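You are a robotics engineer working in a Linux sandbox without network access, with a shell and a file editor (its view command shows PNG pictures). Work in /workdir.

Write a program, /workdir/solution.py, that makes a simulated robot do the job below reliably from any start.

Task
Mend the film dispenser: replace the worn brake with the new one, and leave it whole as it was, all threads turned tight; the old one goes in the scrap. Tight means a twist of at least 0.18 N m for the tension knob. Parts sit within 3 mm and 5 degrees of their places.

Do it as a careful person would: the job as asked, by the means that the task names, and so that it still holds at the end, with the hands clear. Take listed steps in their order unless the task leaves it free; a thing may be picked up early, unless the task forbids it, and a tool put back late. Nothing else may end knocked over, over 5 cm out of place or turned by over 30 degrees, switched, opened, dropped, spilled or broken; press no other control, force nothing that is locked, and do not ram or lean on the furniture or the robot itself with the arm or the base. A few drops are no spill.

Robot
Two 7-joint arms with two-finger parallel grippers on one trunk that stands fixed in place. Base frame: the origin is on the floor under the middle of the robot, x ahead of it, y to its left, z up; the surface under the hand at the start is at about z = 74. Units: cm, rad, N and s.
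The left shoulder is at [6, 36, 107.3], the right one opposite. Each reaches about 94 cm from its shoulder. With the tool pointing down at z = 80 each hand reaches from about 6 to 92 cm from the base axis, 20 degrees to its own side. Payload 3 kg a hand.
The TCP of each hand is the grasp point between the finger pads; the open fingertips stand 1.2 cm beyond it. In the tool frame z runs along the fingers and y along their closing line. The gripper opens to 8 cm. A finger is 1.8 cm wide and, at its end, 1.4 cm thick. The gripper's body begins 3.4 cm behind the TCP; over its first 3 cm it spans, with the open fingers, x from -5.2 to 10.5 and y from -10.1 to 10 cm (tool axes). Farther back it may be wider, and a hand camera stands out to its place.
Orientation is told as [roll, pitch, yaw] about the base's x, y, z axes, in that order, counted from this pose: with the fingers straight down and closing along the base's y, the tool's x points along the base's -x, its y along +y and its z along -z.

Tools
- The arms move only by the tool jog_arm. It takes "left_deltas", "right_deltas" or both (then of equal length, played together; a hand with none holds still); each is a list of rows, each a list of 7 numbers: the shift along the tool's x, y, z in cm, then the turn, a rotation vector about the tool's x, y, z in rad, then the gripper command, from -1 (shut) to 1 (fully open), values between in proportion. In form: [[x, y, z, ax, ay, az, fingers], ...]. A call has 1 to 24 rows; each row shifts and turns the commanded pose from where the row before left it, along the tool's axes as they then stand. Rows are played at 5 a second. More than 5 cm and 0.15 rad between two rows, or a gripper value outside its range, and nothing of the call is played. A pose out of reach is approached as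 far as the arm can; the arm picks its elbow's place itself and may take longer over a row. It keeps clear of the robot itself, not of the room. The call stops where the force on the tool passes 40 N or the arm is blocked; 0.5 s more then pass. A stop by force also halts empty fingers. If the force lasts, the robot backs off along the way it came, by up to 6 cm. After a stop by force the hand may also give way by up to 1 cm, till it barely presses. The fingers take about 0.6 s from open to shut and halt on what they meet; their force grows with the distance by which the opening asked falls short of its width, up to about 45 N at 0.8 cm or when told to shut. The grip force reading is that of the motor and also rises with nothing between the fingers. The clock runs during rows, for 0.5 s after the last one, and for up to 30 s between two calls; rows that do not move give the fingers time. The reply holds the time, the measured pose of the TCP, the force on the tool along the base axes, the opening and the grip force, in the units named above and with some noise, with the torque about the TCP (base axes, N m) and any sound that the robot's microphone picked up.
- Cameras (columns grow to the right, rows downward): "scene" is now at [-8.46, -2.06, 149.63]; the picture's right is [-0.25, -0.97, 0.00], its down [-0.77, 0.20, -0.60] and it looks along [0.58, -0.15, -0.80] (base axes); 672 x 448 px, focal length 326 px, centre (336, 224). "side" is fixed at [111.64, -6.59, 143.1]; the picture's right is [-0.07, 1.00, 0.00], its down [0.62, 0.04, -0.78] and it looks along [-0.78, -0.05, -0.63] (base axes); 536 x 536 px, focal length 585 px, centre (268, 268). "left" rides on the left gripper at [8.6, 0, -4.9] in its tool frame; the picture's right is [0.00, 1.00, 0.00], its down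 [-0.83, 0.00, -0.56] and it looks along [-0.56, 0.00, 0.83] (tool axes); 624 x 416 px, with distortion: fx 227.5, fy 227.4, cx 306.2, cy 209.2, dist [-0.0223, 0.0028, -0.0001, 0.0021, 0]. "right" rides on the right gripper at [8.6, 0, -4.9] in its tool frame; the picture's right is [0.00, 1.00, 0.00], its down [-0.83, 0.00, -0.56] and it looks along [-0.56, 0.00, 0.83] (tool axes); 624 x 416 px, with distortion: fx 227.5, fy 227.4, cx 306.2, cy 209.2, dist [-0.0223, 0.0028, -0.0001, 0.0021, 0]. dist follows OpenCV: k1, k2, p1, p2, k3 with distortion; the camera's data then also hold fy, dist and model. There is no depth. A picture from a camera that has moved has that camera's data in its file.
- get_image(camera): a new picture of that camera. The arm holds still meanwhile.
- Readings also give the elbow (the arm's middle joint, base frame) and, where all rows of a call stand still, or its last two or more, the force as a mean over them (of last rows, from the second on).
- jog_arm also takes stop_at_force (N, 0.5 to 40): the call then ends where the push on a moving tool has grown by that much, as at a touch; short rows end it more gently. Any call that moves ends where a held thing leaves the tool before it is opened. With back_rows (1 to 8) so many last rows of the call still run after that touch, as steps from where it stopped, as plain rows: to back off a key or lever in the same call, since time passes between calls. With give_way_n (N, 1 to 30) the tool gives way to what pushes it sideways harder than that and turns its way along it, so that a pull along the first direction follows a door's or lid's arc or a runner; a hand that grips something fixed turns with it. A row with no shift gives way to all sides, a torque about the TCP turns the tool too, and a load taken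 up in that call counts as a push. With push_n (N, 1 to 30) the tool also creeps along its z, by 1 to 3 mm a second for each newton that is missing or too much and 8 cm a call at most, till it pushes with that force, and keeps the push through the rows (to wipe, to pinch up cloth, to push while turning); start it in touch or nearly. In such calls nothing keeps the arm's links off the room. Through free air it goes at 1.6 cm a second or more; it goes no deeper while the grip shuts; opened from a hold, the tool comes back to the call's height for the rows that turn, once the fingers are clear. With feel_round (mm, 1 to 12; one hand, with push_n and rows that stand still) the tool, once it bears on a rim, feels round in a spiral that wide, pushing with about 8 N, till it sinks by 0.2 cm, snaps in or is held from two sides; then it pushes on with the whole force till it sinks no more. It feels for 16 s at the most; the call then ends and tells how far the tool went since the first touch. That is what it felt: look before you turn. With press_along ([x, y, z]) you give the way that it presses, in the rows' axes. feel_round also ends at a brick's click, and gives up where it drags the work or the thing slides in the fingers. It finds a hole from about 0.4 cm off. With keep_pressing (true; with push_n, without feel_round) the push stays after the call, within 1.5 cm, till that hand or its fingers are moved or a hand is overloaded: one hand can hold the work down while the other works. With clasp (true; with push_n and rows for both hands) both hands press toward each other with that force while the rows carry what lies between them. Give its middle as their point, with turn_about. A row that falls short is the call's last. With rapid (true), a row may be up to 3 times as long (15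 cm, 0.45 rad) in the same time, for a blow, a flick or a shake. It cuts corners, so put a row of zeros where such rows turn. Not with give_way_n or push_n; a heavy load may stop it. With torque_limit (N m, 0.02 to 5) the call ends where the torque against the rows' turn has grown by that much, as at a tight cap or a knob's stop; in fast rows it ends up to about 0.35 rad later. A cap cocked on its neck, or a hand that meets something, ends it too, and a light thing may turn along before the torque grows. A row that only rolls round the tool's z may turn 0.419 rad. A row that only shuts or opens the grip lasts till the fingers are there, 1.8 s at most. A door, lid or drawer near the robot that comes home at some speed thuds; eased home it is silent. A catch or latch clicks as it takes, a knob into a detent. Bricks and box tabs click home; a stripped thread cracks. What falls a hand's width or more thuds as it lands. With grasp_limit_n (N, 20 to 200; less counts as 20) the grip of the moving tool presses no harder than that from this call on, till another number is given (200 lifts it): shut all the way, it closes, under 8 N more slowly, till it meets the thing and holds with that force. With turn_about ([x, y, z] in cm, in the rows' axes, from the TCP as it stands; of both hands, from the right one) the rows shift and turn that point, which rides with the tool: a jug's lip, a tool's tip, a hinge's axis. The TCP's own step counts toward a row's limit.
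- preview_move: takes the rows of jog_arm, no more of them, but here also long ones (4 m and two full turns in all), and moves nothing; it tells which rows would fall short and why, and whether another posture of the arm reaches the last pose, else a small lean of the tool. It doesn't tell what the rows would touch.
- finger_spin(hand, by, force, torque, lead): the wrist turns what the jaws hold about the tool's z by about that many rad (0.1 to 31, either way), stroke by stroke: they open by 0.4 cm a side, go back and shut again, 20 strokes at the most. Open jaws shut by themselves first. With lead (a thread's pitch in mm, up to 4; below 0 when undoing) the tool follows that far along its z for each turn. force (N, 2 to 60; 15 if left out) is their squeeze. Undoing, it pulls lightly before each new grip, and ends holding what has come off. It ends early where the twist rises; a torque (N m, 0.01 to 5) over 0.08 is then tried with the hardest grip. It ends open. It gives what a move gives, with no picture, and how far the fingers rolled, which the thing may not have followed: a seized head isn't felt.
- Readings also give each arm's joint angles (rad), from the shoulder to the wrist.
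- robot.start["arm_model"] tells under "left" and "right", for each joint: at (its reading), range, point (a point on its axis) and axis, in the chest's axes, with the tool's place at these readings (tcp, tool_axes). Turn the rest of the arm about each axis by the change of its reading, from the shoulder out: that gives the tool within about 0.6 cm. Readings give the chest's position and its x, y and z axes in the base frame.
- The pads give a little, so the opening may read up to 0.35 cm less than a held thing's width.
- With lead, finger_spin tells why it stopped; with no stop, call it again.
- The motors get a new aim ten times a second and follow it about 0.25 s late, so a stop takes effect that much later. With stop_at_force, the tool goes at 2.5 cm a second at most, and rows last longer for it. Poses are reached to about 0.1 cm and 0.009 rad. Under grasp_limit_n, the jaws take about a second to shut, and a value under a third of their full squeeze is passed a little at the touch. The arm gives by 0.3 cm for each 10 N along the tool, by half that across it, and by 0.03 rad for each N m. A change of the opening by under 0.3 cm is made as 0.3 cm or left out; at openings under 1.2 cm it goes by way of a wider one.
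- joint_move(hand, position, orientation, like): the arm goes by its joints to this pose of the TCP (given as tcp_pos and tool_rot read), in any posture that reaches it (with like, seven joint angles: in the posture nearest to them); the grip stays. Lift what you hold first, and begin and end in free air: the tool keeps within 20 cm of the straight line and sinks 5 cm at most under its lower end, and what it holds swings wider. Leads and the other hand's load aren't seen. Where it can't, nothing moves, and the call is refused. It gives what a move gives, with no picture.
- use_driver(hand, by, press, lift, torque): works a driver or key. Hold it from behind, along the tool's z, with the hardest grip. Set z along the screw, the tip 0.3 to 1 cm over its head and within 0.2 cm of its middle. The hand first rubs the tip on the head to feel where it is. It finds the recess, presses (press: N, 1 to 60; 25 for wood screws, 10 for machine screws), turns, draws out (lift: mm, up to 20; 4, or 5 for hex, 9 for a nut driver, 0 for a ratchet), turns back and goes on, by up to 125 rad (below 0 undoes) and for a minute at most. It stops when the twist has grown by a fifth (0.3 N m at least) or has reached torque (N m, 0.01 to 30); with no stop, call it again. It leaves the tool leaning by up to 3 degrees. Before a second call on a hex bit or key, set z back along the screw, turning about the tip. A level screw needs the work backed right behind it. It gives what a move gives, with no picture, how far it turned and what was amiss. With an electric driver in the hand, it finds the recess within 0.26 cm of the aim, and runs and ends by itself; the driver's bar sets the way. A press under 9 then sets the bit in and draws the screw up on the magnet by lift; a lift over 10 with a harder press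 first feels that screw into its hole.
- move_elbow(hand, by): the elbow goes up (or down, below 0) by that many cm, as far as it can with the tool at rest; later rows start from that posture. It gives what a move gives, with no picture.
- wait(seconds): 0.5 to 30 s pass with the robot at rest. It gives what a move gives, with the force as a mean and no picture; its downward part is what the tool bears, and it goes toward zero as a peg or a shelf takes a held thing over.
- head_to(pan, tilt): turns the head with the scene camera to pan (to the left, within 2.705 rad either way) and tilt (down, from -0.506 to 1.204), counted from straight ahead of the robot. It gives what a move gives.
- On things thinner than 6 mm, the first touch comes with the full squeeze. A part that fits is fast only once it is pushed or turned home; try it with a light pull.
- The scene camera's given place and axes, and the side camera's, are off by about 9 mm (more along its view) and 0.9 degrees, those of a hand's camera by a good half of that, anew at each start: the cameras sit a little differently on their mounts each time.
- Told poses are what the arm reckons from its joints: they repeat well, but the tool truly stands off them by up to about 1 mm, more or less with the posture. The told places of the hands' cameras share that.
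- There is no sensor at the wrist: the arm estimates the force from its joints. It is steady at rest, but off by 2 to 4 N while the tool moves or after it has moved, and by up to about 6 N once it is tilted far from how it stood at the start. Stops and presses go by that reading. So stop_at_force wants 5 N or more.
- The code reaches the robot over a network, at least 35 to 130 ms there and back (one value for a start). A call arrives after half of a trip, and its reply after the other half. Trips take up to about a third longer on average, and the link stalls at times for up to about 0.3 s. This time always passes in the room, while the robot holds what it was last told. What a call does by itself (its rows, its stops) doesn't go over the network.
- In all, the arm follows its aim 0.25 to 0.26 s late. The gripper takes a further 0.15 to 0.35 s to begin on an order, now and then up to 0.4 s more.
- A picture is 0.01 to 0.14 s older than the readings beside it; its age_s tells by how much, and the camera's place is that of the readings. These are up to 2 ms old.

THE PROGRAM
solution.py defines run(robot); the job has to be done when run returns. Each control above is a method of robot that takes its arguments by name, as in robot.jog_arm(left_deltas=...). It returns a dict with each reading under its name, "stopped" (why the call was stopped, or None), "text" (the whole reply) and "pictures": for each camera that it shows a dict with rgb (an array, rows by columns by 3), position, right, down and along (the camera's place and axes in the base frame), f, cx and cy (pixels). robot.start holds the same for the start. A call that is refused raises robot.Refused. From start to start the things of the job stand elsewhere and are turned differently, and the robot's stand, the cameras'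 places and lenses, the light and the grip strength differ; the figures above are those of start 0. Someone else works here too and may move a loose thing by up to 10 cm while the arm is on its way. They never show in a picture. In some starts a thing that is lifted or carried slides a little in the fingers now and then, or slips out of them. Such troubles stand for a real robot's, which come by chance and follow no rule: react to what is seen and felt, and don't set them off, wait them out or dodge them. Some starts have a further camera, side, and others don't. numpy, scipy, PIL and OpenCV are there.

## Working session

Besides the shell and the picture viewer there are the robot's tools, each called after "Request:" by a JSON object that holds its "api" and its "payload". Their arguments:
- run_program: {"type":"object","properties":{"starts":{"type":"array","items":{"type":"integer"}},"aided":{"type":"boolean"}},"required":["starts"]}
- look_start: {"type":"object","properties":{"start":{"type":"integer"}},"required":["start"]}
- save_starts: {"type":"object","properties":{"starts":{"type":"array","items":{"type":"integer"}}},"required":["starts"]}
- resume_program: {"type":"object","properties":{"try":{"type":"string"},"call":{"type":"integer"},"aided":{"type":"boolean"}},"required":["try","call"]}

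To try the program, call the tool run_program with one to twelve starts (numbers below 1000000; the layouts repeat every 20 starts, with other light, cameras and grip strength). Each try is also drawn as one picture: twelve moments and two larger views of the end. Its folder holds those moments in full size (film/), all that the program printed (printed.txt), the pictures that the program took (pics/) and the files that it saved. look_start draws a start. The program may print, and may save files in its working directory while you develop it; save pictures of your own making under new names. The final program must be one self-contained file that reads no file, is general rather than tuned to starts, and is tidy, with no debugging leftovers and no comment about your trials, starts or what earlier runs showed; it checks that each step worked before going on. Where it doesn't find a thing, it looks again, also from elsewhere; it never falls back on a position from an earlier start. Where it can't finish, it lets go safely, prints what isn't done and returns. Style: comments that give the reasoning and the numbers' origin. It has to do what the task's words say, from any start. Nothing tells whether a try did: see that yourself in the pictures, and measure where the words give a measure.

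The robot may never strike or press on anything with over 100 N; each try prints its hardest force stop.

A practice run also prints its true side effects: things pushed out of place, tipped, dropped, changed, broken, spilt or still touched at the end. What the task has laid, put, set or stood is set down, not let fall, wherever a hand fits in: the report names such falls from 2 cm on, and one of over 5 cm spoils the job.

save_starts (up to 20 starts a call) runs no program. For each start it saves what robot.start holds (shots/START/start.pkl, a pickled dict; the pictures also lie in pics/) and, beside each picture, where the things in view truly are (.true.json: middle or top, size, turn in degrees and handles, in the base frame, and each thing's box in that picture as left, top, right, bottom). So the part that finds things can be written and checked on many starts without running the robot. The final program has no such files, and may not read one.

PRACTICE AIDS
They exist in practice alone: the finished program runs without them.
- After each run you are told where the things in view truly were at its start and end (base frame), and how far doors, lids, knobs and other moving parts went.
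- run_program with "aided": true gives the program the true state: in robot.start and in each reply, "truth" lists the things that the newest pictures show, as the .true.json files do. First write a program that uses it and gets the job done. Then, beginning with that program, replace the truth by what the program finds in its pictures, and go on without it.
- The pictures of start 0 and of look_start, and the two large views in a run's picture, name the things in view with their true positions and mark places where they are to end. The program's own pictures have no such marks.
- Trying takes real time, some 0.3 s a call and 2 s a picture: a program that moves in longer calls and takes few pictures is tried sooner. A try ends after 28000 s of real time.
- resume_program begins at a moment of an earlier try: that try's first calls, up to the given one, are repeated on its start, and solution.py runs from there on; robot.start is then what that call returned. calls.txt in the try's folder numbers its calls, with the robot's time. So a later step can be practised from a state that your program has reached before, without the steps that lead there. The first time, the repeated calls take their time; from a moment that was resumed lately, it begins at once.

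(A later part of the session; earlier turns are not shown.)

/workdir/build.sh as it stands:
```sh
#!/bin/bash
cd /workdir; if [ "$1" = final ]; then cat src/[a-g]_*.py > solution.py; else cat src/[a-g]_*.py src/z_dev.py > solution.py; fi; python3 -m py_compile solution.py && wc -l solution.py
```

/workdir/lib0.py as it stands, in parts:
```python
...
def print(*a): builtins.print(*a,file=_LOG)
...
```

Request:
{"api": "run_program", "payload": {"starts": [141], "aided": true}}

```text
start 141: the program ran to its end; ended at 497 s after 306 calls; force stops 0; side effects: none; picture: runs/029_start141/film.png
truly, at the start (base frame, cm): film dispenser stand middle [40.8, -3.6, 81.7], turned -93.0 degrees; new brake middle [54.4, -3.3, 75.6], turned -11.0 degrees; narrow film roll middle [40.8, -3.6, 81.8], turned -93.0 degrees; top hub middle [40.8, -3.6, 86.4], turned -93.0 degrees; tension knob middle [40.8, -3.6, 89.2], turned -93.0 degrees; worn brake middle [40.8, -3.6, 77.2], turned -93.0 degrees; scrap top [48.0, 12.8, 74.4], turned 90.0 degrees; caster wheel middle [53.4, 27.5, 81.7], turned to 0.0 degrees (shut 0.0, open 360.0); caster wheel middle [45.4, 27.5, 81.7], turned to -0.0 degrees (shut 0.0, open 360.0); hook pack middle [54.5, -31.5, 75.0], turned -92.0 degrees; pin pack middle [51.5, -39.2, 75.0], turned -84.0 degrees; caster wheel middle [53.4, 34.5, 81.7], turned to 0.0 degrees (shut 0.0, open 360.0); screw tin middle [44.5, -31.5, 75.0], turned -100.0 degrees; brake caster middle [53.2, 27.5, 78.4], turned 0.0 degrees; caster wheel middle [45.4, 34.5, 81.7], turned to -0.0 degrees (shut 0.0, open 360.0); plain caster middle [44.3, 27.5, 78.4], turned 0.0 degrees
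truly, at the end (base frame, cm): film dispenser stand middle [40.7, -3.8, 81.7], turned -97.0 degrees; new brake middle [40.7, -3.8, 77.2], turned 144.0 degrees; narrow film roll middle [40.7, -3.8, 81.8], turned -116.0 degrees; top hub middle [40.7, -3.8, 86.4], turned 10.0 degrees; tension knob middle [40.7, -3.8, 89.2], turned 149.0 degrees; worn brake middle [48.2, 13.0, 76.0], turned 33.0 degrees; scrap top [48.0, 12.8, 74.4], turned 90.0 degrees; scrap tray middle [48.0, 12.8, 75.4], turned -90.0 degrees; caster wheel middle [45.4, 27.5, 81.7], turned to -0.0 degrees (shut 0.0, open 360.0); caster wheel middle [53.4, 27.5, 81.7], turned to 0.0 degrees (shut 0.0, open 360.0); plain caster middle [44.3, 27.5, 78.4], turned 0.0 degrees; brake caster middle [53.2, 27.5, 78.4], turned 0.0 degrees; caster wheel middle [45.4, 34.5, 81.7], turned to -0.0 degrees (shut 0.0, open 360.0); caster wheel middle [53.4, 34.5, 81.7], turned to 0.0 degrees (shut 0.0, open 360.0); caster block middle [48.0, 31.0, 75.7], turned -90.0 degrees; plain caster middle [44.3, 34.5, 78.4], turned 0.0 degrees
truly, parts that move: caster wheel turns from 0 (shut) to 360 (open) degrees: 0 at the start, 0 to 0 on the way, 0 at the end; caster wheel turns from 0 (shut) to 360 (open) degrees: -0 at the start, -0 to -0 on the way, -0 at the end; caster wheel turns from 0 (shut) to 360 (open) degrees: 0 at the start, 0 to 0 on the way, 0 at the end; caster wheel turns from 0 (shut) to 360 (open) degrees: -0 at the start, -0 to -0 on the way, -0 at the end; red parts box inner wall turns from 90 (shut) to 0 (open) degrees: -0 at the start, -0 to -0 on the way, -0 at the end; red parts box wall top turns from 90 (shut) to 0 (open) degrees: -0 at the start, -0 to -0 on the way, -0 at the end; red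 parts box left front ear turns from 90 (shut) to 0 (open) degrees: -0 at the start, -0 to -0 on the way, -0 at the end; caster wheel turns from 0 (shut) to 360 (open) degrees: -0 at the start, -0 to -0 on the way, -0 at the end
Setback: injected
Setback: the part slipped out of the fingers
The dispenser is mended.
end 497.2 cpu 22
```

```bash
cd /workdir && python3 summ.py 029; sed -n 21,32p runs/029_start141/log.txt | cut -c1-130
```

```text
== 029_start141 ['The dispenser is mended.', 'end 497.2 cpu 22']
   survey 0 : !! survey Trouble('injected')
   back_off film roll 266.3 : SLIDE [0.0, -0.0, 7.5] > [-0.0, 0.0, 2.0] 173
   recover film roll top hub 273.3 : insp(0 low) 37.9 -20.4 74.1 s 0.37 [0.38/179 0.38/0] err 0.10 -0.02 0.19 tilt 179.7/0
   recover film roll top hub 273.3 : = sort_out_hub False
   recover top hub 295.7 : insp(0 low) 51.8 -14.5 74.1 s 0.79 [0.79/0 0.46/66] err 0.08 0.07 0.10 tilt 0.5/0
   seats 4 low 0 lines 5 twists 0.14 0.13 0.82 0.84
  25 jog_ 20.1 40.61 -3.00 97.05 | 0.00 0.00 0.36 F 0 0 1 Tz 0.19 w 7.99 0 
> survey  20.1
  26 pic 9 find_stand
  28 jog_ 22.5 40.32 -11.52 105.98 | 0.00 -0.00 0.76 F 1 0 0 Tz 0.19 w 7.99 0 
  29 pic 10 survey
  31 jog_ 25.6 35.42 -7.88 105.00 | 0.00 0.01 -2.73 F 0 -1 0 Tz 0.11 w 7.99 0 
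  32 pic 11 survey
  34 jog_ 27.1 40.58 -3.14 96.01 | 0.00 0.00 -2.73 F 1 -0 2 Tz 0.06 w 7.99 0 
  35 pic 12 survey
  37 jog_ 28.9 40.56 -3.13 96.02 | -0.00 0.00 1.95 F 1 -0 1 Tz 0.07 w 7.99 0 
  38 pic 13 survey
  40 jog_ 31.3 35.59 -2.33 104.06 | 0.01 -0.01 -0.65 F 2 -0 1 Tz 0.14 w 7.99 0 
```

```bash
cd /workdir && ./build.sh final && rm -rf /tmp/src_030 && cp -r src /tmp/src_030 && cp solution.py /tmp/final_030.py; grep -nci "truth\|inject\|pickle\|open(\|trial\|start [0-9]" solution.py; awk '{ if (length>m) m=length } END {print m}' solution.py; python3 - <<'E'
import ast,re
s=open('/workdir/solution.py').read(); t=ast.parse(s)
names=[n.name for n in ast.walk(t) if isinstance(n,(ast.FunctionDef,ast.ClassDef))]+[n.id for b in t.body if isinstance(b,ast.Assign) for n in ast.walk(b) if isinstance(n,ast.Name) and isinstance(n.ctx,ast.Store)]
print('unused:',[n for n in set(names) if len(re.findall(r'\b%s\b'%n,s))<2])
E
```

```text
1595 solution.py
0
123
unused: ['run']
```

Request:
{"api": "run_program", "payload": {"starts": [1010,1011,1012,1013,1014,1015,1016,1017,1018,1019], "aided": false}}

```text
start 1010: the program ran to its end; ended at 392 s after 221 calls; force stops 0; side effects: none; picture: runs/030_start1010/film.png
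truly, at the start (base frame, cm): film dispenser stand middle [53.2, -15.0, 81.7], turned -125.0 degrees; new brake middle [51.4, -30.1, 75.6], turned -149.0 degrees; narrow film roll middle [53.2, -15.0, 81.8], turned -125.0 degrees; top hub middle [53.2, -15.0, 86.4], turned -125.0 degrees; tension knob middle [53.2, -15.0, 89.2], turned -125.0 degrees; worn brake middle [53.2, -15.0, 77.2], turned -125.0 degrees; scrap top [53.0, 2.8, 74.4], turned 90.0 degrees; caster wheel middle [58.4, 17.5, 81.7], turned to 0.0 degrees (shut 0.0, open 360.0); caster wheel middle [58.4, 24.5, 81.7], turned to 0.0 degrees (shut 0.0, open 360.0); caster wheel middle [50.4, 17.5, 81.7], turned to -0.0 degrees (shut 0.0, open 360.0); brake caster middle [58.2, 17.5, 78.4], turned 0.0 degrees; caster wheel middle [50.4, 24.5, 81.7], turned to -0.0 degrees (shut 0.0, open 360.0); brake caster middle [58.2, 24.5, 78.4], turned 0.0 degrees; dispenser leaflet middle [79.5, -11.2, 87.3], turned -98.0 degrees; plain caster middle [49.2, 17.5, 78.4], turned 0.0 degrees; caster block middle [53.0, 21.0, 75.7], turned -90.0 degrees
truly, at the end (base frame, cm): film dispenser stand middle [53.3, -14.9, 81.7], turned -131.0 degrees; new brake middle [53.3, -14.9, 77.2], turned 162.0 degrees; narrow film roll middle [53.4, -14.9, 81.8], turned -130.0 degrees; top hub middle [53.3, -14.9, 86.4], turned -131.0 degrees; tension knob middle [53.3, -14.9, 89.2], turned -45.0 degrees; worn brake middle [53.5, 3.6, 76.0], turned 19.0 degrees; scrap top [53.0, 2.8, 74.4], turned 90.0 degrees; scrap tray middle [53.0, 2.8, 75.4], turned -90.0 degrees; caster wheel middle [50.4, 17.5, 81.7], turned to -0.0 degrees (shut 0.0, open 360.0); caster wheel middle [58.4, 17.5, 81.7], turned to 0.0 degrees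 (shut 0.0, open 360.0); plain caster middle [49.2, 17.5, 78.4], turned 0.0 degrees; brake caster middle [58.2, 17.5, 78.4], turned 0.0 degrees; caster wheel middle [50.4, 24.5, 81.7], turned to -0.0 degrees (shut 0.0, open 360.0); caster wheel middle [58.4, 24.5, 81.7], turned to 0.0 degrees (shut 0.0, open 360.0); caster block middle [53.0, 21.0, 75.7], turned -90.0 degrees; plain caster middle [49.2, 24.5, 78.4], turned 0.0 degrees
truly, parts that move: caster wheel turns from 0 (shut) to 360 (open) degrees: 0 at the start, 0 to 0 on the way, 0 at the end; caster wheel turns from 0 (shut) to 360 (open) degrees: 0 at the start, 0 to 0 on the way, 0 at the end; caster wheel turns from 0 (shut) to 360 (open) degrees: -0 at the start, -0 to -0 on the way, -0 at the end; caster wheel turns from 0 (shut) to 360 (open) degrees: -0 at the start, -0 to -0 on the way, -0 at the end; red parts box inner wall turns from 90 (shut) to 0 (open) degrees: -0 at the start, -0 to -0 on the way, -0 at the end; caster wheel turns from 0 (shut) to 360 (open) degrees: -0 at the start, -0 to -0 on the way, -0 at the end; red parts box wall top turns from 90 (shut) to 0 (open) degrees: -0 at the start, -0 to -0 on the way, -0 at the end
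The dispenser is mended.

start 1011: the program ran to its end; ended at 380 s after 219 calls; force stops 0; side effects: none; picture: runs/030_start1011/film.png
truly, at the start (base frame, cm): film dispenser stand middle [66.4, 0.2, 81.7], turned -95.0 degrees; new brake middle [64.9, -16.4, 75.6], turned -147.0 degrees; narrow film roll middle [66.4, 0.2, 81.8], turned -95.0 degrees; top hub middle [66.4, 0.2, 86.4], turned -95.0 degrees; tension knob middle [66.4, 0.2, 89.2], turned -95.0 degrees; worn brake middle [66.4, 0.2, 77.2], turned -95.0 degrees; scrap top [63.0, 17.8, 74.4], turned 90.0 degrees; caster wheel middle [60.4, 32.5, 81.7], turned to -0.0 degrees (shut 0.0, open 360.0); caster wheel middle [68.4, 32.5, 81.7], turned to 0.0 degrees (shut 0.0, open 360.0); caster wheel middle [60.4, 39.5, 81.7], turned to -0.0 degrees (shut 0.0, open 360.0); plain caster middle [59.3, 32.5, 78.4], turned 0.0 degrees; caster wheel middle [68.4, 39.5, 81.7], turned to 0.0 degrees (shut 0.0, open 360.0); brake caster middle [68.2, 32.5, 78.4], turned 0.0 degrees; plain caster middle [59.3, 39.5, 78.4], turned 0.0 degrees; brake caster middle [68.2, 39.5, 78.4], turned 0.0 degrees; caster block middle [63.0, 36.0, 75.7], turned -90.0 degrees
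truly, at the end (base frame, cm): film dispenser stand middle [66.4, 0.1, 81.7], turned -101.0 degrees; new brake middle [66.3, 0.1, 77.2], turned -156.0 degrees; narrow film roll middle [66.2, 0.1, 81.8], turned -116.0 degrees; top hub middle [66.4, 0.1, 86.4], turned -116.0 degrees; tension knob middle [66.4, 0.1, 89.2], turned -28.0 degrees; worn brake middle [63.1, 17.9, 76.0], turned -77.0 degrees; scrap top [63.0, 17.8, 74.4], turned 90.0 degrees; scrap tray middle [63.0, 17.8, 75.4], turned -90.0 degrees; caster wheel middle [60.4, 32.5, 81.7], turned to -0.0 degrees (shut 0.0, open 360.0); caster wheel middle [68.4, 32.5, 81.7], turned to 0.0 degrees (shut 0.0, open 360.0); plain caster middle [59.3, 32.5, 78.4], turned 0.0 degrees; brake caster middle [68.2, 32.5, 78.4], turned 0.0 degrees; caster wheel middle [60.4, 39.5, 81.7], turned to -0.0 degrees (shut 0.0, open 360.0); caster wheel middle [68.4, 39.5, 81.7], turned to 0.0 degrees (shut 0.0, open 360.0); caster block middle [63.0, 36.0, 75.7], turned -90.0 degrees; plain caster middle [59.3, 39.5, 78.4], turned 0.0 degrees
truly, parts that move: caster wheel turns from 0 (shut) to 360 (open) degrees: -0 at the start, -0 to -0 on the way, -0 at the end; caster wheel turns from 0 (shut) to 360 (open) degrees: 0 at the start, 0 to 0 on the way, 0 at the end; caster wheel turns from 0 (shut) to 360 (open) degrees: -0 at the start, -0 to -0 on the way, -0 at the end; caster wheel turns from 0 (shut) to 360 (open) degrees: 0 at the start, 0 to 0 on the way, 0 at the end; red parts box inner wall turns from 90 (shut) to 0 (open) degrees: -0 at the start, -0 to -0 on the way, -0 at the end; red parts box wall top turns from 90 (shut) to 0 (open) degrees: -0 at the start, -0 to -0 on the way, -0 at the end; red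 parts box front wall turns from 90 (shut) to 0 (open) degrees: -0 at the start, -0 to -0 on the way, -0 at the end; red parts box right front ear turns from 90 (shut) to 0 (open) degrees: -0 at the start, -0 to -0 on the way, -0 at the end
The dispenser is mended.

start 1012: the program ran to its end; ended at 401 s after 217 calls; force stops 0; side effects: none; picture: runs/030_start1012/film.png
truly, at the start (base frame, cm): film dispenser stand middle [53.6, -8.9, 81.7], turned -91.0 degrees; new brake middle [39.1, -15.5, 75.6], turned 120.0 degrees; narrow film roll middle [53.6, -8.9, 81.8], turned -91.0 degrees; top hub middle [53.6, -8.9, 86.4], turned -91.0 degrees; tension knob middle [53.6, -8.9, 89.2], turned -91.0 degrees; worn brake middle [53.6, -8.9, 77.2], turned -91.0 degrees; scrap top [36.8, 2.5, 74.4], turned 32.0 degrees; screw tin middle [44.5, -31.5, 75.0], turned -100.0 degrees; hook pack middle [54.5, -31.5, 75.0], turned -92.0 degrees; pin pack middle [51.5, -39.2, 75.0], turned -84.0 degrees; doorstop middle [34.0, -31.5, 75.1], turned 175.0 degrees; remote middle [36.5, -39.2, 74.9], turned -87.0 degrees; caster wheel middle [53.4, 27.5, 81.7], turned to 0.0 degrees (shut 0.0, open 360.0); caster wheel middle [45.4, 27.5, 81.7], turned to -0.0 degrees (shut 0.0, open 360.0); red parts box inner wall middle [44.5, -48.1, 74.1], turned to -0.0 degrees (shut 90.0, open 0.0); brake caster middle [53.2, 27.5, 78.4], turned 0.0 degrees
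truly, at the end (base frame, cm): film dispenser stand middle [53.5, -9.0, 81.7], turned -96.0 degrees; new brake middle [53.5, -9.0, 77.2], turned 113.0 degrees; narrow film roll middle [53.5, -9.0, 81.8], turned -103.0 degrees; top hub middle [53.5, -9.0, 86.4], turned -103.0 degrees; tension knob middle [53.5, -9.0, 89.2], turned -25.0 degrees; worn brake middle [36.2, 1.9, 76.0], turned 146.0 degrees; scrap top [36.8, 2.5, 74.4], turned 32.0 degrees; scrap tray middle [36.8, 2.5, 75.4], turned -148.0 degrees; doorstop middle [34.0, -31.5, 75.1], turned 175.0 degrees; caster wheel middle [45.4, 27.5, 81.7], turned to -0.0 degrees (shut 0.0, open 360.0); screw tin middle [44.5, -31.5, 75.0], turned -100.0 degrees; plain caster middle [44.2, 27.5, 78.4], turned 0.0 degrees; dolly frame middle [46.0, 57.5, 76.0], turned -90.0 degrees; caster wheel middle [53.4, 27.5, 81.7], turned to 0.0 degrees (shut 0.0, open 360.0); hook pack middle [54.5, -31.5, 75.0], turned -92.0 degrees; brake caster middle [53.2, 27.5, 78.4], turned 0.0 degrees
truly, parts that move: caster wheel turns from 0 (shut) to 360 (open) degrees: 0 at the start, 0 to 0 on the way, 0 at the end; caster wheel turns from 0 (shut) to 360 (open) degrees: -0 at the start, -0 to -0 on the way, -0 at the end; red parts box inner wall turns from 90 (shut) to 0 (open) degrees: -0 at the start, -0 to -0 on the way, -0 at the end; red parts box wall top turns from 90 (shut) to 0 (open) degrees: -0 at the start, -0 to -0 on the way, -0 at the end; red parts box front wall turns from 90 (shut) to 0 (open) degrees: -0 at the start, -0 to -0 on the way, -0 at the end; caster wheel turns from 0 (shut) to 360 (open) degrees: 0 at the start, 0 to 0 on the way, 0 at the end; caster wheel turns from 0 (shut) to 360 (open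) degrees: -0 at the start, -0 to -0 on the way, -0 at the end; caster wheel turns from 0 (shut) to 360 (open) degrees: 0 at the start, 0 to 0 on the way, 0 at the end
The dispenser is mended.

start 1013: the program ran to its end; ended at 386 s after 219 calls; force stops 0; side effects: none; picture: runs/030_start1013/film.png
truly, at the start (base frame, cm): film dispenser stand middle [40.3, -0.5, 81.7], turned -77.0 degrees; new brake middle [38.4, -17.1, 75.6], turned 18.0 degrees; narrow film roll middle [40.3, -0.5, 81.8], turned -77.0 degrees; top hub middle [40.3, -0.5, 86.4], turned -77.0 degrees; tension knob middle [40.3, -0.5, 89.2], turned -77.0 degrees; worn brake middle [40.3, -0.5, 77.2], turned -77.0 degrees; scrap top [48.0, 17.8, 74.4], turned 90.0 degrees; caster wheel middle [53.4, 32.5, 81.7], turned to 0.0 degrees (shut 0.0, open 360.0); caster wheel middle [53.4, 39.5, 81.7], turned to 0.0 degrees (shut 0.0, open 360.0); brake caster middle [53.2, 32.5, 78.4], turned 0.0 degrees; caster wheel middle [45.4, 32.5, 81.7], turned to -0.0 degrees (shut 0.0, open 360.0); brake caster middle [53.2, 39.5, 78.4], turned 0.0 degrees; caster wheel middle [45.4, 39.5, 81.7], turned to -0.0 degrees (shut 0.0, open 360.0); plain caster middle [44.3, 32.5, 78.4], turned 0.0 degrees; dispenser leaflet middle [74.3, 4.0, 87.3], turned -93.0 degrees; caster block middle [48.0, 36.0, 75.7], turned -90.0 degrees
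truly, at the end (base frame, cm): film dispenser stand middle [40.2, -0.5, 81.7], turned -82.0 degrees; new brake middle [40.2, -0.6, 77.2], turned 14.0 degrees; narrow film roll middle [40.3, -0.6, 81.8], turned -97.0 degrees; top hub middle [40.2, -0.6, 86.4], turned -97.0 degrees; tension knob middle [40.2, -0.5, 89.2], turned -18.0 degrees; worn brake middle [48.0, 17.7, 76.0], turned 34.0 degrees; scrap top [48.0, 17.8, 74.4], turned 90.0 degrees; scrap tray middle [48.0, 17.8, 75.4], turned -90.0 degrees; caster wheel middle [45.4, 32.5, 81.7], turned to -0.0 degrees (shut 0.0, open 360.0); caster wheel middle [53.4, 32.5, 81.7], turned to 0.0 degrees (shut 0.0, open 360.0); plain caster middle [44.3, 32.5, 78.4], turned 0.0 degrees; brake caster middle [53.2, 32.5, 78.4], turned 0.0 degrees; caster wheel middle [45.4, 39.5, 81.7], turned to -0.0 degrees (shut 0.0, open 360.0); caster wheel middle [53.4, 39.5, 81.7], turned to 0.0 degrees (shut 0.0, open 360.0); dispenser leaflet middle [74.3, 4.0, 87.3], turned -93.0 degrees; caster block middle [48.0, 36.0, 75.7], turned -90.0 degrees
truly, parts that move: caster wheel turns from 0 (shut) to 360 (open) degrees: 0 at the start, 0 to 0 on the way, 0 at the end; caster wheel turns from 0 (shut) to 360 (open) degrees: 0 at the start, 0 to 0 on the way, 0 at the end; caster wheel turns from 0 (shut) to 360 (open) degrees: -0 at the start, -0 to -0 on the way, -0 at the end; caster wheel turns from 0 (shut) to 360 (open) degrees: -0 at the start, -0 to -0 on the way, -0 at the end; caster wheel turns from 0 (shut) to 360 (open) degrees: -0 at the start, -0 to -0 on the way, -0 at the end; red parts box inner wall turns from 90 (shut) to 0 (open) degrees: -0 at the start, -0 to -0 on the way, -0 at the end; red parts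 box wall top turns from 90 (shut) to 0 (open) degrees: -0 at the start, -0 to -0 on the way, -0 at the end; red parts box front wall turns from 90 (shut) to 0 (open) degrees: -0 at the start, -0 to -0 on the way, -0 at the end
The dispenser is mended.

start 1014: the program ran to its end; ended at 419 s after 226 calls; force stops 0; side effects: none; picture: runs/030_start1014/film.png
truly, at the start (base frame, cm): film dispenser stand middle [44.4, -6.1, 81.7], turned -90.0 degrees; new brake middle [40.0, -22.4, 75.6], turned 31.0 degrees; narrow film roll middle [44.4, -6.1, 81.8], turned -90.0 degrees; top hub middle [44.4, -6.1, 86.4], turned -90.0 degrees; tension knob middle [44.4, -6.1, 89.2], turned -90.0 degrees; worn brake middle [44.4, -6.1, 77.2], turned -90.0 degrees; scrap top [48.0, 7.8, 74.4], turned 90.0 degrees; caster wheel middle [53.4, 22.5, 81.7], turned to 0.0 degrees (shut 0.0, open 360.0); caster wheel middle [53.4, 29.5, 81.7], turned to 0.0 degrees (shut 0.0, open 360.0); caster wheel middle [45.4, 22.5, 81.7], turned to -0.0 degrees (shut 0.0, open 360.0); brake caster middle [53.2, 22.5, 78.4], turned 0.0 degrees; caster wheel middle [45.4, 29.5, 81.7], turned to -0.0 degrees (shut 0.0, open 360.0); brake caster middle [53.2, 29.5, 78.4], turned 0.0 degrees; scrap tray middle [48.0, 7.8, 75.4], turned -90.0 degrees; plain caster middle [44.3, 22.5, 78.4], turned 0.0 degrees; caster block middle [48.0, 26.0, 75.7], turned -90.0 degrees
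truly, at the end (base frame, cm): film dispenser stand middle [44.5, -6.1, 81.7], turned -90.0 degrees; new brake middle [44.6, -6.1, 77.2], turned 39.0 degrees; narrow film roll middle [44.6, -6.0, 81.8], turned -96.0 degrees; top hub middle [44.5, -6.1, 86.4], turned -96.0 degrees; tension knob middle [44.5, -6.1, 89.2], turned -26.0 degrees; worn brake middle [47.9, 7.9, 76.0], turned -53.0 degrees; scrap top [48.0, 7.8, 74.4], turned 90.0 degrees; scrap tray middle [48.0, 7.8, 75.4], turned -90.0 degrees; caster wheel middle [45.4, 22.5, 81.7], turned to -0.0 degrees (shut 0.0, open 360.0); caster wheel middle [53.4, 22.5, 81.7], turned to 0.0 degrees (shut 0.0, open 360.0); plain caster middle [44.3, 22.5, 78.4], turned 0.0 degrees; brake caster middle [53.2, 22.5, 78.4], turned 0.0 degrees; caster wheel middle [45.4, 29.5, 81.7], turned to -0.0 degrees (shut 0.0, open 360.0); caster wheel middle [53.4, 29.5, 81.7], turned to 0.0 degrees (shut 0.0, open 360.0); caster block middle [48.0, 26.0, 75.7], turned -90.0 degrees; plain caster middle [44.3, 29.5, 78.4], turned 0.0 degrees
truly, parts that move: caster wheel turns from 0 (shut) to 360 (open) degrees: 0 at the start, 0 to 0 on the way, 0 at the end; caster wheel turns from 0 (shut) to 360 (open) degrees: 0 at the start, 0 to 0 on the way, 0 at the end; caster wheel turns from 0 (shut) to 360 (open) degrees: -0 at the start, -0 to -0 on the way, -0 at the end; caster wheel turns from 0 (shut) to 360 (open) degrees: -0 at the start, -0 to -0 on the way, -0 at the end; caster wheel turns from 0 (shut) to 360 (open) degrees: -0 at the start, -0 to -0 on the way, -0 at the end; red parts box inner wall turns from 90 (shut) to 0 (open) degrees: -0 at the start, -0 to -0 on the way, -0 at the end; red parts box wall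 top turns from 90 (shut) to 0 (open) degrees: -0 at the start, -0 to -0 on the way, -0 at the end
The dispenser is mended.

start 1015: the program ran to its end; ended at 393 s after 220 calls; force stops 0; side effects: none; picture: runs/030_start1015/film.png
truly, at the start (base frame, cm): film dispenser stand middle [56.3, -1.0, 81.7], turned -58.0 degrees; new brake middle [54.2, -15.7, 75.6], turned -59.0 degrees; narrow film roll middle [56.3, -1.0, 81.8], turned -58.0 degrees; top hub middle [56.3, -1.0, 86.4], turned -58.0 degrees; tension knob middle [56.3, -1.0, 89.2], turned -58.0 degrees; worn brake middle [56.3, -1.0, 77.2], turned -58.0 degrees; scrap top [53.0, 17.8, 74.4], turned 90.0 degrees; screw tin middle [49.5, -26.5, 75.0], turned -100.0 degrees; hook pack middle [59.5, -26.5, 75.0], turned -92.0 degrees; caster wheel middle [58.4, 32.5, 81.7], turned to 0.0 degrees (shut 0.0, open 360.0); doorstop middle [39.0, -26.5, 75.1], turned 175.0 degrees; pin pack middle [56.5, -34.2, 75.0], turned -84.0 degrees; caster wheel middle [58.4, 39.5, 81.7], turned to 0.0 degrees (shut 0.0, open 360.0); caster wheel middle [50.4, 32.5, 81.7], turned to -0.0 degrees (shut 0.0, open 360.0); remote middle [41.5, -34.2, 74.9], turned -87.0 degrees; brake caster middle [58.2, 32.5, 78.4], turned 0.0 degrees
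truly, at the end (base frame, cm): film dispenser stand middle [56.3, -1.1, 81.7], turned -64.0 degrees; new brake middle [56.3, -1.1, 77.2], turned -60.0 degrees; narrow film roll middle [56.4, -1.1, 81.8], turned -72.0 degrees; top hub middle [56.3, -1.1, 86.4], turned -72.0 degrees; tension knob middle [56.3, -1.1, 89.2], turned 10.0 degrees; worn brake middle [52.9, 18.2, 76.0], turned 7.0 degrees; scrap top [53.0, 17.8, 74.4], turned 90.0 degrees; scrap tray middle [53.0, 17.8, 75.4], turned -90.0 degrees; caster wheel middle [50.4, 32.5, 81.7], turned to -0.0 degrees (shut 0.0, open 360.0); caster wheel middle [58.4, 32.5, 81.7], turned to 0.0 degrees (shut 0.0, open 360.0); plain caster middle [49.2, 32.5, 78.4], turned 0.0 degrees; brake caster middle [58.2, 32.5, 78.4], turned 0.0 degrees; caster wheel middle [50.4, 39.5, 81.7], turned to -0.0 degrees (shut 0.0, open 360.0); caster wheel middle [58.4, 39.5, 81.7], turned to 0.0 degrees (shut 0.0, open 360.0); caster block middle [53.0, 36.0, 75.7], turned -90.0 degrees; plain caster middle [49.2, 39.5, 78.4], turned 0.0 degrees
truly, parts that move: caster wheel turns from 0 (shut) to 360 (open) degrees: 0 at the start, 0 to 0 on the way, 0 at the end; caster wheel turns from 0 (shut) to 360 (open) degrees: 0 at the start, 0 to 0 on the way, 0 at the end; caster wheel turns from 0 (shut) to 360 (open) degrees: -0 at the start, -0 to -0 on the way, -0 at the end; red parts box inner wall turns from 90 (shut) to 0 (open) degrees: -0 at the start, -0 to -0 on the way, -0 at the end; red parts box wall top turns from 90 (shut) to 0 (open) degrees: -0 at the start, -0 to -0 on the way, -0 at the end; caster wheel turns from 0 (shut) to 360 (open) degrees: -0 at the start, -0 to -0 on the way, -0 at the end; caster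 wheel turns from 0 (shut) to 360 (open) degrees: -0 at the start, -0 to -0 on the way, -0 at the end
The dispenser is mended.

start 1016: the program ran to its end; ended at 427 s after 239 calls; force stops 0; side effects: none; picture: runs/030_start1016/film.png
truly, at the start (base frame, cm): film dispenser stand middle [36.1, -6.9, 81.7], turned -77.0 degrees; new brake middle [52.5, -23.6, 75.6], turned -11.0 degrees; narrow film roll middle [36.1, -6.9, 81.8], turned -77.0 degrees; top hub middle [36.1, -6.9, 86.4], turned -77.0 degrees; tension knob middle [36.1, -6.9, 89.2], turned -77.0 degrees; worn brake middle [36.1, -6.9, 77.2], turned -77.0 degrees; scrap top [52.8, 0.6, 74.4], turned -92.0 degrees; caster wheel middle [53.4, 27.5, 81.7], turned to 0.0 degrees (shut 0.0, open 360.0); caster wheel middle [45.4, 27.5, 81.7], turned to -0.0 degrees (shut 0.0, open 360.0); brake caster middle [53.2, 27.5, 78.4], turned 0.0 degrees; caster wheel middle [53.4, 34.5, 81.7], turned to 0.0 degrees (shut 0.0, open 360.0); caster wheel middle [45.4, 34.5, 81.7], turned to -0.0 degrees (shut 0.0, open 360.0); plain caster middle [44.3, 27.5, 78.4], turned 0.0 degrees; brake caster middle [53.2, 34.5, 78.4], turned 0.0 degrees; scrap tray middle [52.8, 0.6, 75.4], turned 88.0 degrees; dispenser leaflet middle [72.2, -8.6, 87.3], turned -93.0 degrees
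truly, at the end (base frame, cm): film dispenser stand middle [36.1, -7.1, 81.7], turned -83.0 degrees; new brake middle [36.1, -7.2, 77.2], turned -39.0 degrees; narrow film roll middle [36.1, -7.2, 81.8], turned -82.0 degrees; top hub middle [36.2, -7.1, 86.4], turned -82.0 degrees; tension knob middle [36.1, -7.1, 89.2], turned 75.0 degrees; worn brake middle [53.3, -0.2, 76.0], turned -107.0 degrees; scrap top [52.8, 0.6, 74.4], turned -92.0 degrees; scrap tray middle [52.8, 0.6, 75.4], turned 88.0 degrees; dispenser leaflet middle [72.2, -8.6, 87.3], turned -93.0 degrees; screw tin middle [44.5, -31.5, 75.0], turned -100.0 degrees; caster wheel middle [45.4, 27.5, 81.7], turned to -0.0 degrees (shut 0.0, open 360.0); hook pack middle [54.5, -31.5, 75.0], turned -92.0 degrees; caster wheel middle [53.4, 27.5, 81.7], turned to 0.0 degrees (shut 0.0, open 360.0); plain caster middle [44.3, 27.5, 78.4], turned 0.0 degrees; brake caster middle [53.2, 27.5, 78.4], turned 0.0 degrees; doorstop middle [34.0, -31.5, 75.1], turned 175.0 degrees
truly, parts that move: caster wheel turns from 0 (shut) to 360 (open) degrees: 0 at the start, 0 to 0 on the way, 0 at the end; caster wheel turns from 0 (shut) to 360 (open) degrees: -0 at the start, -0 to -0 on the way, -0 at the end; caster wheel turns from 0 (shut) to 360 (open) degrees: 0 at the start, 0 to 0 on the way, 0 at the end; caster wheel turns from 0 (shut) to 360 (open) degrees: -0 at the start, -0 to -0 on the way, -0 at the end; red parts box inner wall turns from 90 (shut) to 0 (open) degrees: -0 at the start, -0 to -0 on the way, -0 at the end; caster wheel turns from 0 (shut) to 360 (open) degrees: -0 at the start, -0 to -0 on the way, -0 at the end; red parts box wall top turns from 90 (shut) to 0 (open) degrees: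 -0 at the start, -0 to -0 on the way, -0 at the end; red parts box front wall turns from 90 (shut) to 0 (open) degrees: -0 at the start, -0 to -0 on the way, -0 at the end
The dispenser is mended.

start 1017: the program ran to its end; ended at 402 s after 217 calls; force stops 0; side effects: none; picture: runs/030_start1017/film.png
truly, at the start (base frame, cm): film dispenser stand middle [53.6, -11.2, 81.7], turned -96.0 degrees; new brake middle [45.6, -27.4, 75.6], turned -111.0 degrees; narrow film roll middle [53.6, -11.2, 81.8], turned -96.0 degrees; top hub middle [53.6, -11.2, 86.4], turned -96.0 degrees; tension knob middle [53.6, -11.2, 89.2], turned -96.0 degrees; worn brake middle [53.6, -11.2, 77.2], turned -96.0 degrees; scrap top [48.0, 7.8, 74.4], turned 90.0 degrees; screw tin middle [44.5, -36.5, 75.0], turned -100.0 degrees; hook pack middle [54.5, -36.5, 75.0], turned -92.0 degrees; pin pack middle [51.5, -44.2, 75.0], turned -84.0 degrees; caster wheel middle [53.4, 22.5, 81.7], turned to 0.0 degrees (shut 0.0, open 360.0); remote middle [36.5, -44.2, 74.9], turned -87.0 degrees; doorstop middle [34.0, -36.5, 75.1], turned 175.0 degrees; caster wheel middle [53.4, 29.5, 81.7], turned to 0.0 degrees (shut 0.0, open 360.0); caster wheel middle [45.4, 22.5, 81.7], turned to -0.0 degrees (shut 0.0, open 360.0); red parts box inner wall middle [44.5, -53.1, 74.1], turned to -0.0 degrees (shut 90.0, open 0.0)
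truly, at the end (base frame, cm): film dispenser stand middle [53.5, -11.2, 81.7], turned -98.0 degrees; new brake middle [53.5, -11.3, 77.2], turned -112.0 degrees; narrow film roll middle [53.5, -11.2, 81.8], turned -102.0 degrees; top hub middle [53.5, -11.2, 86.4], turned -101.0 degrees; tension knob middle [53.5, -11.2, 89.2], turned -37.0 degrees; worn brake middle [48.0, 7.9, 76.0], turned 15.0 degrees; scrap top [48.0, 7.8, 74.4], turned 90.0 degrees; scrap tray middle [48.0, 7.8, 75.4], turned -90.0 degrees; caster wheel middle [45.4, 22.5, 81.7], turned to -0.0 degrees (shut 0.0, open 360.0); caster wheel middle [53.4, 22.5, 81.7], turned to 0.0 degrees (shut 0.0, open 360.0); plain caster middle [44.2, 22.5, 78.4], turned 0.0 degrees; brake caster middle [53.2, 22.5, 78.4], turned 0.0 degrees; caster wheel middle [45.4, 29.5, 81.7], turned to -0.0 degrees (shut 0.0, open 360.0); caster wheel middle [53.4, 29.5, 81.7], turned to 0.0 degrees (shut 0.0, open 360.0); caster block middle [48.0, 26.0, 75.7], turned -90.0 degrees; plain caster middle [44.2, 29.5, 78.4], turned 0.0 degrees
truly, parts that move: caster wheel turns from 0 (shut) to 360 (open) degrees: 0 at the start, 0 to 0 on the way, 0 at the end; caster wheel turns from 0 (shut) to 360 (open) degrees: 0 at the start, 0 to 0 on the way, 0 at the end; caster wheel turns from 0 (shut) to 360 (open) degrees: -0 at the start, -0 to -0 on the way, -0 at the end; red parts box inner wall turns from 90 (shut) to 0 (open) degrees: -0 at the start, -0 to -0 on the way, -0 at the end; red parts box wall top turns from 90 (shut) to 0 (open) degrees: -0 at the start, -0 to -0 on the way, -0 at the end; red parts box front wall turns from 90 (shut) to 0 (open) degrees: -0 at the start, -0 to -0 on the way, -0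 at the end; red parts box left front ear turns from 90 (shut) to 0 (open) degrees: -0 at the start, -0 to -0 on the way, -0 at the end; caster wheel turns from 0 (shut) to 360 (open) degrees: -0 at the start, -0 to -0 on the way, 0 at the end
The dispenser is mended.

start 1018: the program ran to its end; ended at 398 s after 220 calls; force stops 0; side effects: none; picture: runs/030_start1018/film.png
truly, at the start (base frame, cm): film dispenser stand middle [47.2, -11.8, 81.7], turned -95.0 degrees; new brake middle [34.5, -17.3, 75.6], turned 177.0 degrees; narrow film roll middle [47.2, -11.8, 81.8], turned -95.0 degrees; top hub middle [47.2, -11.8, 86.4], turned -95.0 degrees; tension knob middle [47.2, -11.8, 89.2], turned -95.0 degrees; worn brake middle [47.2, -11.8, 77.2], turned -95.0 degrees; scrap top [48.0, 7.8, 74.4], turned 90.0 degrees; caster wheel middle [45.4, 22.5, 81.7], turned to -0.0 degrees (shut 0.0, open 360.0); caster wheel middle [53.4, 22.5, 81.7], turned to 0.0 degrees (shut 0.0, open 360.0); scrap tray middle [48.0, 7.8, 75.4], turned -90.0 degrees; plain caster middle [44.2, 22.5, 78.4], turned 0.0 degrees; caster wheel middle [45.4, 29.5, 81.7], turned to -0.0 degrees (shut 0.0, open 360.0); brake caster middle [53.2, 22.5, 78.4], turned 0.0 degrees; screw tin middle [44.5, -36.5, 75.0], turned -100.0 degrees; caster wheel middle [53.4, 29.5, 81.7], turned to 0.0 degrees (shut 0.0, open 360.0); hook pack middle [54.5, -36.5, 75.0], turned -92.0 degrees
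truly, at the end (base frame, cm): film dispenser stand middle [47.2, -11.8, 81.7], turned -97.0 degrees; new brake middle [47.2, -11.8, 77.2], turned 173.0 degrees; narrow film roll middle [47.3, -11.7, 81.8], turned -97.0 degrees; top hub middle [47.2, -11.8, 86.4], turned -97.0 degrees; tension knob middle [47.2, -11.8, 89.2], turned -64.0 degrees; worn brake middle [48.0, 7.7, 76.0], turned 63.0 degrees; scrap top [48.0, 7.8, 74.4], turned 90.0 degrees; scrap tray middle [48.0, 7.8, 75.4], turned -90.0 degrees; caster wheel middle [45.4, 22.5, 81.7], turned to -0.0 degrees (shut 0.0, open 360.0); caster wheel middle [53.4, 22.5, 81.7], turned to 0.0 degrees (shut 0.0, open 360.0); plain caster middle [44.2, 22.5, 78.4], turned 0.0 degrees; brake caster middle [53.2, 22.5, 78.4], turned 0.0 degrees; caster wheel middle [45.4, 29.5, 81.7], turned to -0.0 degrees (shut 0.0, open 360.0); caster wheel middle [53.4, 29.5, 81.7], turned to 0.0 degrees (shut 0.0, open 360.0); caster block middle [48.0, 26.0, 75.7], turned -90.0 degrees; plain caster middle [44.2, 29.5, 78.4], turned 0.0 degrees
truly, parts that move: caster wheel turns from 0 (shut) to 360 (open) degrees: -0 at the start, -0 to -0 on the way, -0 at the end; caster wheel turns from 0 (shut) to 360 (open) degrees: 0 at the start, 0 to 0 on the way, 0 at the end; caster wheel turns from 0 (shut) to 360 (open) degrees: -0 at the start, -0 to -0 on the way, -0 at the end; caster wheel turns from 0 (shut) to 360 (open) degrees: 0 at the start, 0 to 0 on the way, 0 at the end; red parts box inner wall turns from 90 (shut) to 0 (open) degrees: -0 at the start, -0 to -0 on the way, -0 at the end; caster wheel turns from 0 (shut) to 360 (open) degrees: -0 at the start, -0 to -0 on the way, -0 at the end; red parts box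 wall top turns from 90 (shut) to 0 (open) degrees: -0 at the start, -0 to -0 on the way, -0 at the end; red parts box front wall turns from 90 (shut) to 0 (open) degrees: -0 at the start, -0 to -0 on the way, -0 at the end
The dispenser is mended.

start 1019: the program ran to its end; ended at 401 s after 217 calls; force stops 0; side effects: none; picture: runs/030_start1019/film.png
truly, at the start (base frame, cm): film dispenser stand middle [37.9, -12.8, 81.7], turned -103.0 degrees; new brake middle [39.8, -31.0, 75.6], turned -146.0 degrees; narrow film roll middle [37.9, -12.8, 81.8], turned -103.0 degrees; top hub middle [37.9, -12.8, 86.4], turned -103.0 degrees; tension knob middle [37.9, -12.8, 89.2], turned -103.0 degrees; worn brake middle [37.9, -12.8, 77.2], turned -103.0 degrees; scrap top [48.0, 2.8, 74.4], turned 90.0 degrees; caster wheel middle [53.4, 17.5, 81.7], turned to 0.0 degrees (shut 0.0, open 360.0); brake caster middle [53.2, 17.5, 78.4], turned 0.0 degrees; caster wheel middle [45.4, 17.5, 81.7], turned to -0.0 degrees (shut 0.0, open 360.0); dispenser leaflet middle [76.0, -21.5, 87.3], turned -75.0 degrees; caster wheel middle [53.4, 24.5, 81.7], turned to 0.0 degrees (shut 0.0, open 360.0); scrap tray middle [48.0, 2.8, 75.4], turned -90.0 degrees; brake caster middle [53.2, 24.5, 78.4], turned 0.0 degrees; plain caster middle [44.2, 17.5, 78.4], turned 0.0 degrees; screw tin middle [44.5, -41.5, 75.0], turned -100.0 degrees
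truly, at the end (base frame, cm): film dispenser stand middle [37.9, -13.1, 81.7], turned -106.0 degrees; new brake middle [37.8, -13.1, 77.2], turned -153.0 degrees; narrow film roll middle [37.8, -13.0, 81.8], turned -106.0 degrees; top hub middle [37.8, -13.1, 86.4], turned -107.0 degrees; tension knob middle [37.9, -13.1, 89.2], turned -73.0 degrees; worn brake middle [48.0, 3.6, 76.0], turned 47.0 degrees; scrap top [48.0, 2.8, 74.4], turned 90.0 degrees; scrap tray middle [48.0, 2.8, 75.4], turned -90.0 degrees; caster wheel middle [45.4, 17.5, 81.7], turned to -0.0 degrees (shut 0.0, open 360.0); caster wheel middle [53.4, 17.5, 81.7], turned to 0.0 degrees (shut 0.0, open 360.0); plain caster middle [44.2, 17.5, 78.4], turned 0.0 degrees; brake caster middle [53.2, 17.5, 78.4], turned 0.0 degrees; caster wheel middle [45.4, 24.5, 81.7], turned to -0.0 degrees (shut 0.0, open 360.0); caster wheel middle [53.4, 24.5, 81.7], turned to 0.0 degrees (shut 0.0, open 360.0); caster block middle [48.0, 21.0, 75.7], turned -90.0 degrees; plain caster middle [44.2, 24.5, 78.4], turned 0.0 degrees
truly, parts that move: caster wheel turns from 0 (shut) to 360 (open) degrees: 0 at the start, 0 to 0 on the way, 0 at the end; caster wheel turns from 0 (shut) to 360 (open) degrees: -0 at the start, -0 to -0 on the way, -0 at the end; caster wheel turns from 0 (shut) to 360 (open) degrees: 0 at the start, 0 to 0 on the way, 0 at the end; caster wheel turns from 0 (shut) to 360 (open) degrees: -0 at the start, -0 to -0 on the way, -0 at the end; caster wheel turns from 0 (shut) to 360 (open) degrees: -0 at the start, -0 to -0 on the way, -0 at the end; red parts box inner wall turns from 90 (shut) to 0 (open) degrees: -0 at the start, -0 to -0 on the way, -0 at the end; red parts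 box wall top turns from 90 (shut) to 0 (open) degrees: -0 at the start, -0 to -0 on the way, -0 at the end; red parts box front wall turns from 90 (shut) to 0 (open) degrees: -0 at the start, -0 to -0 on the way, -0 at the end
The dispenser is mended.
```

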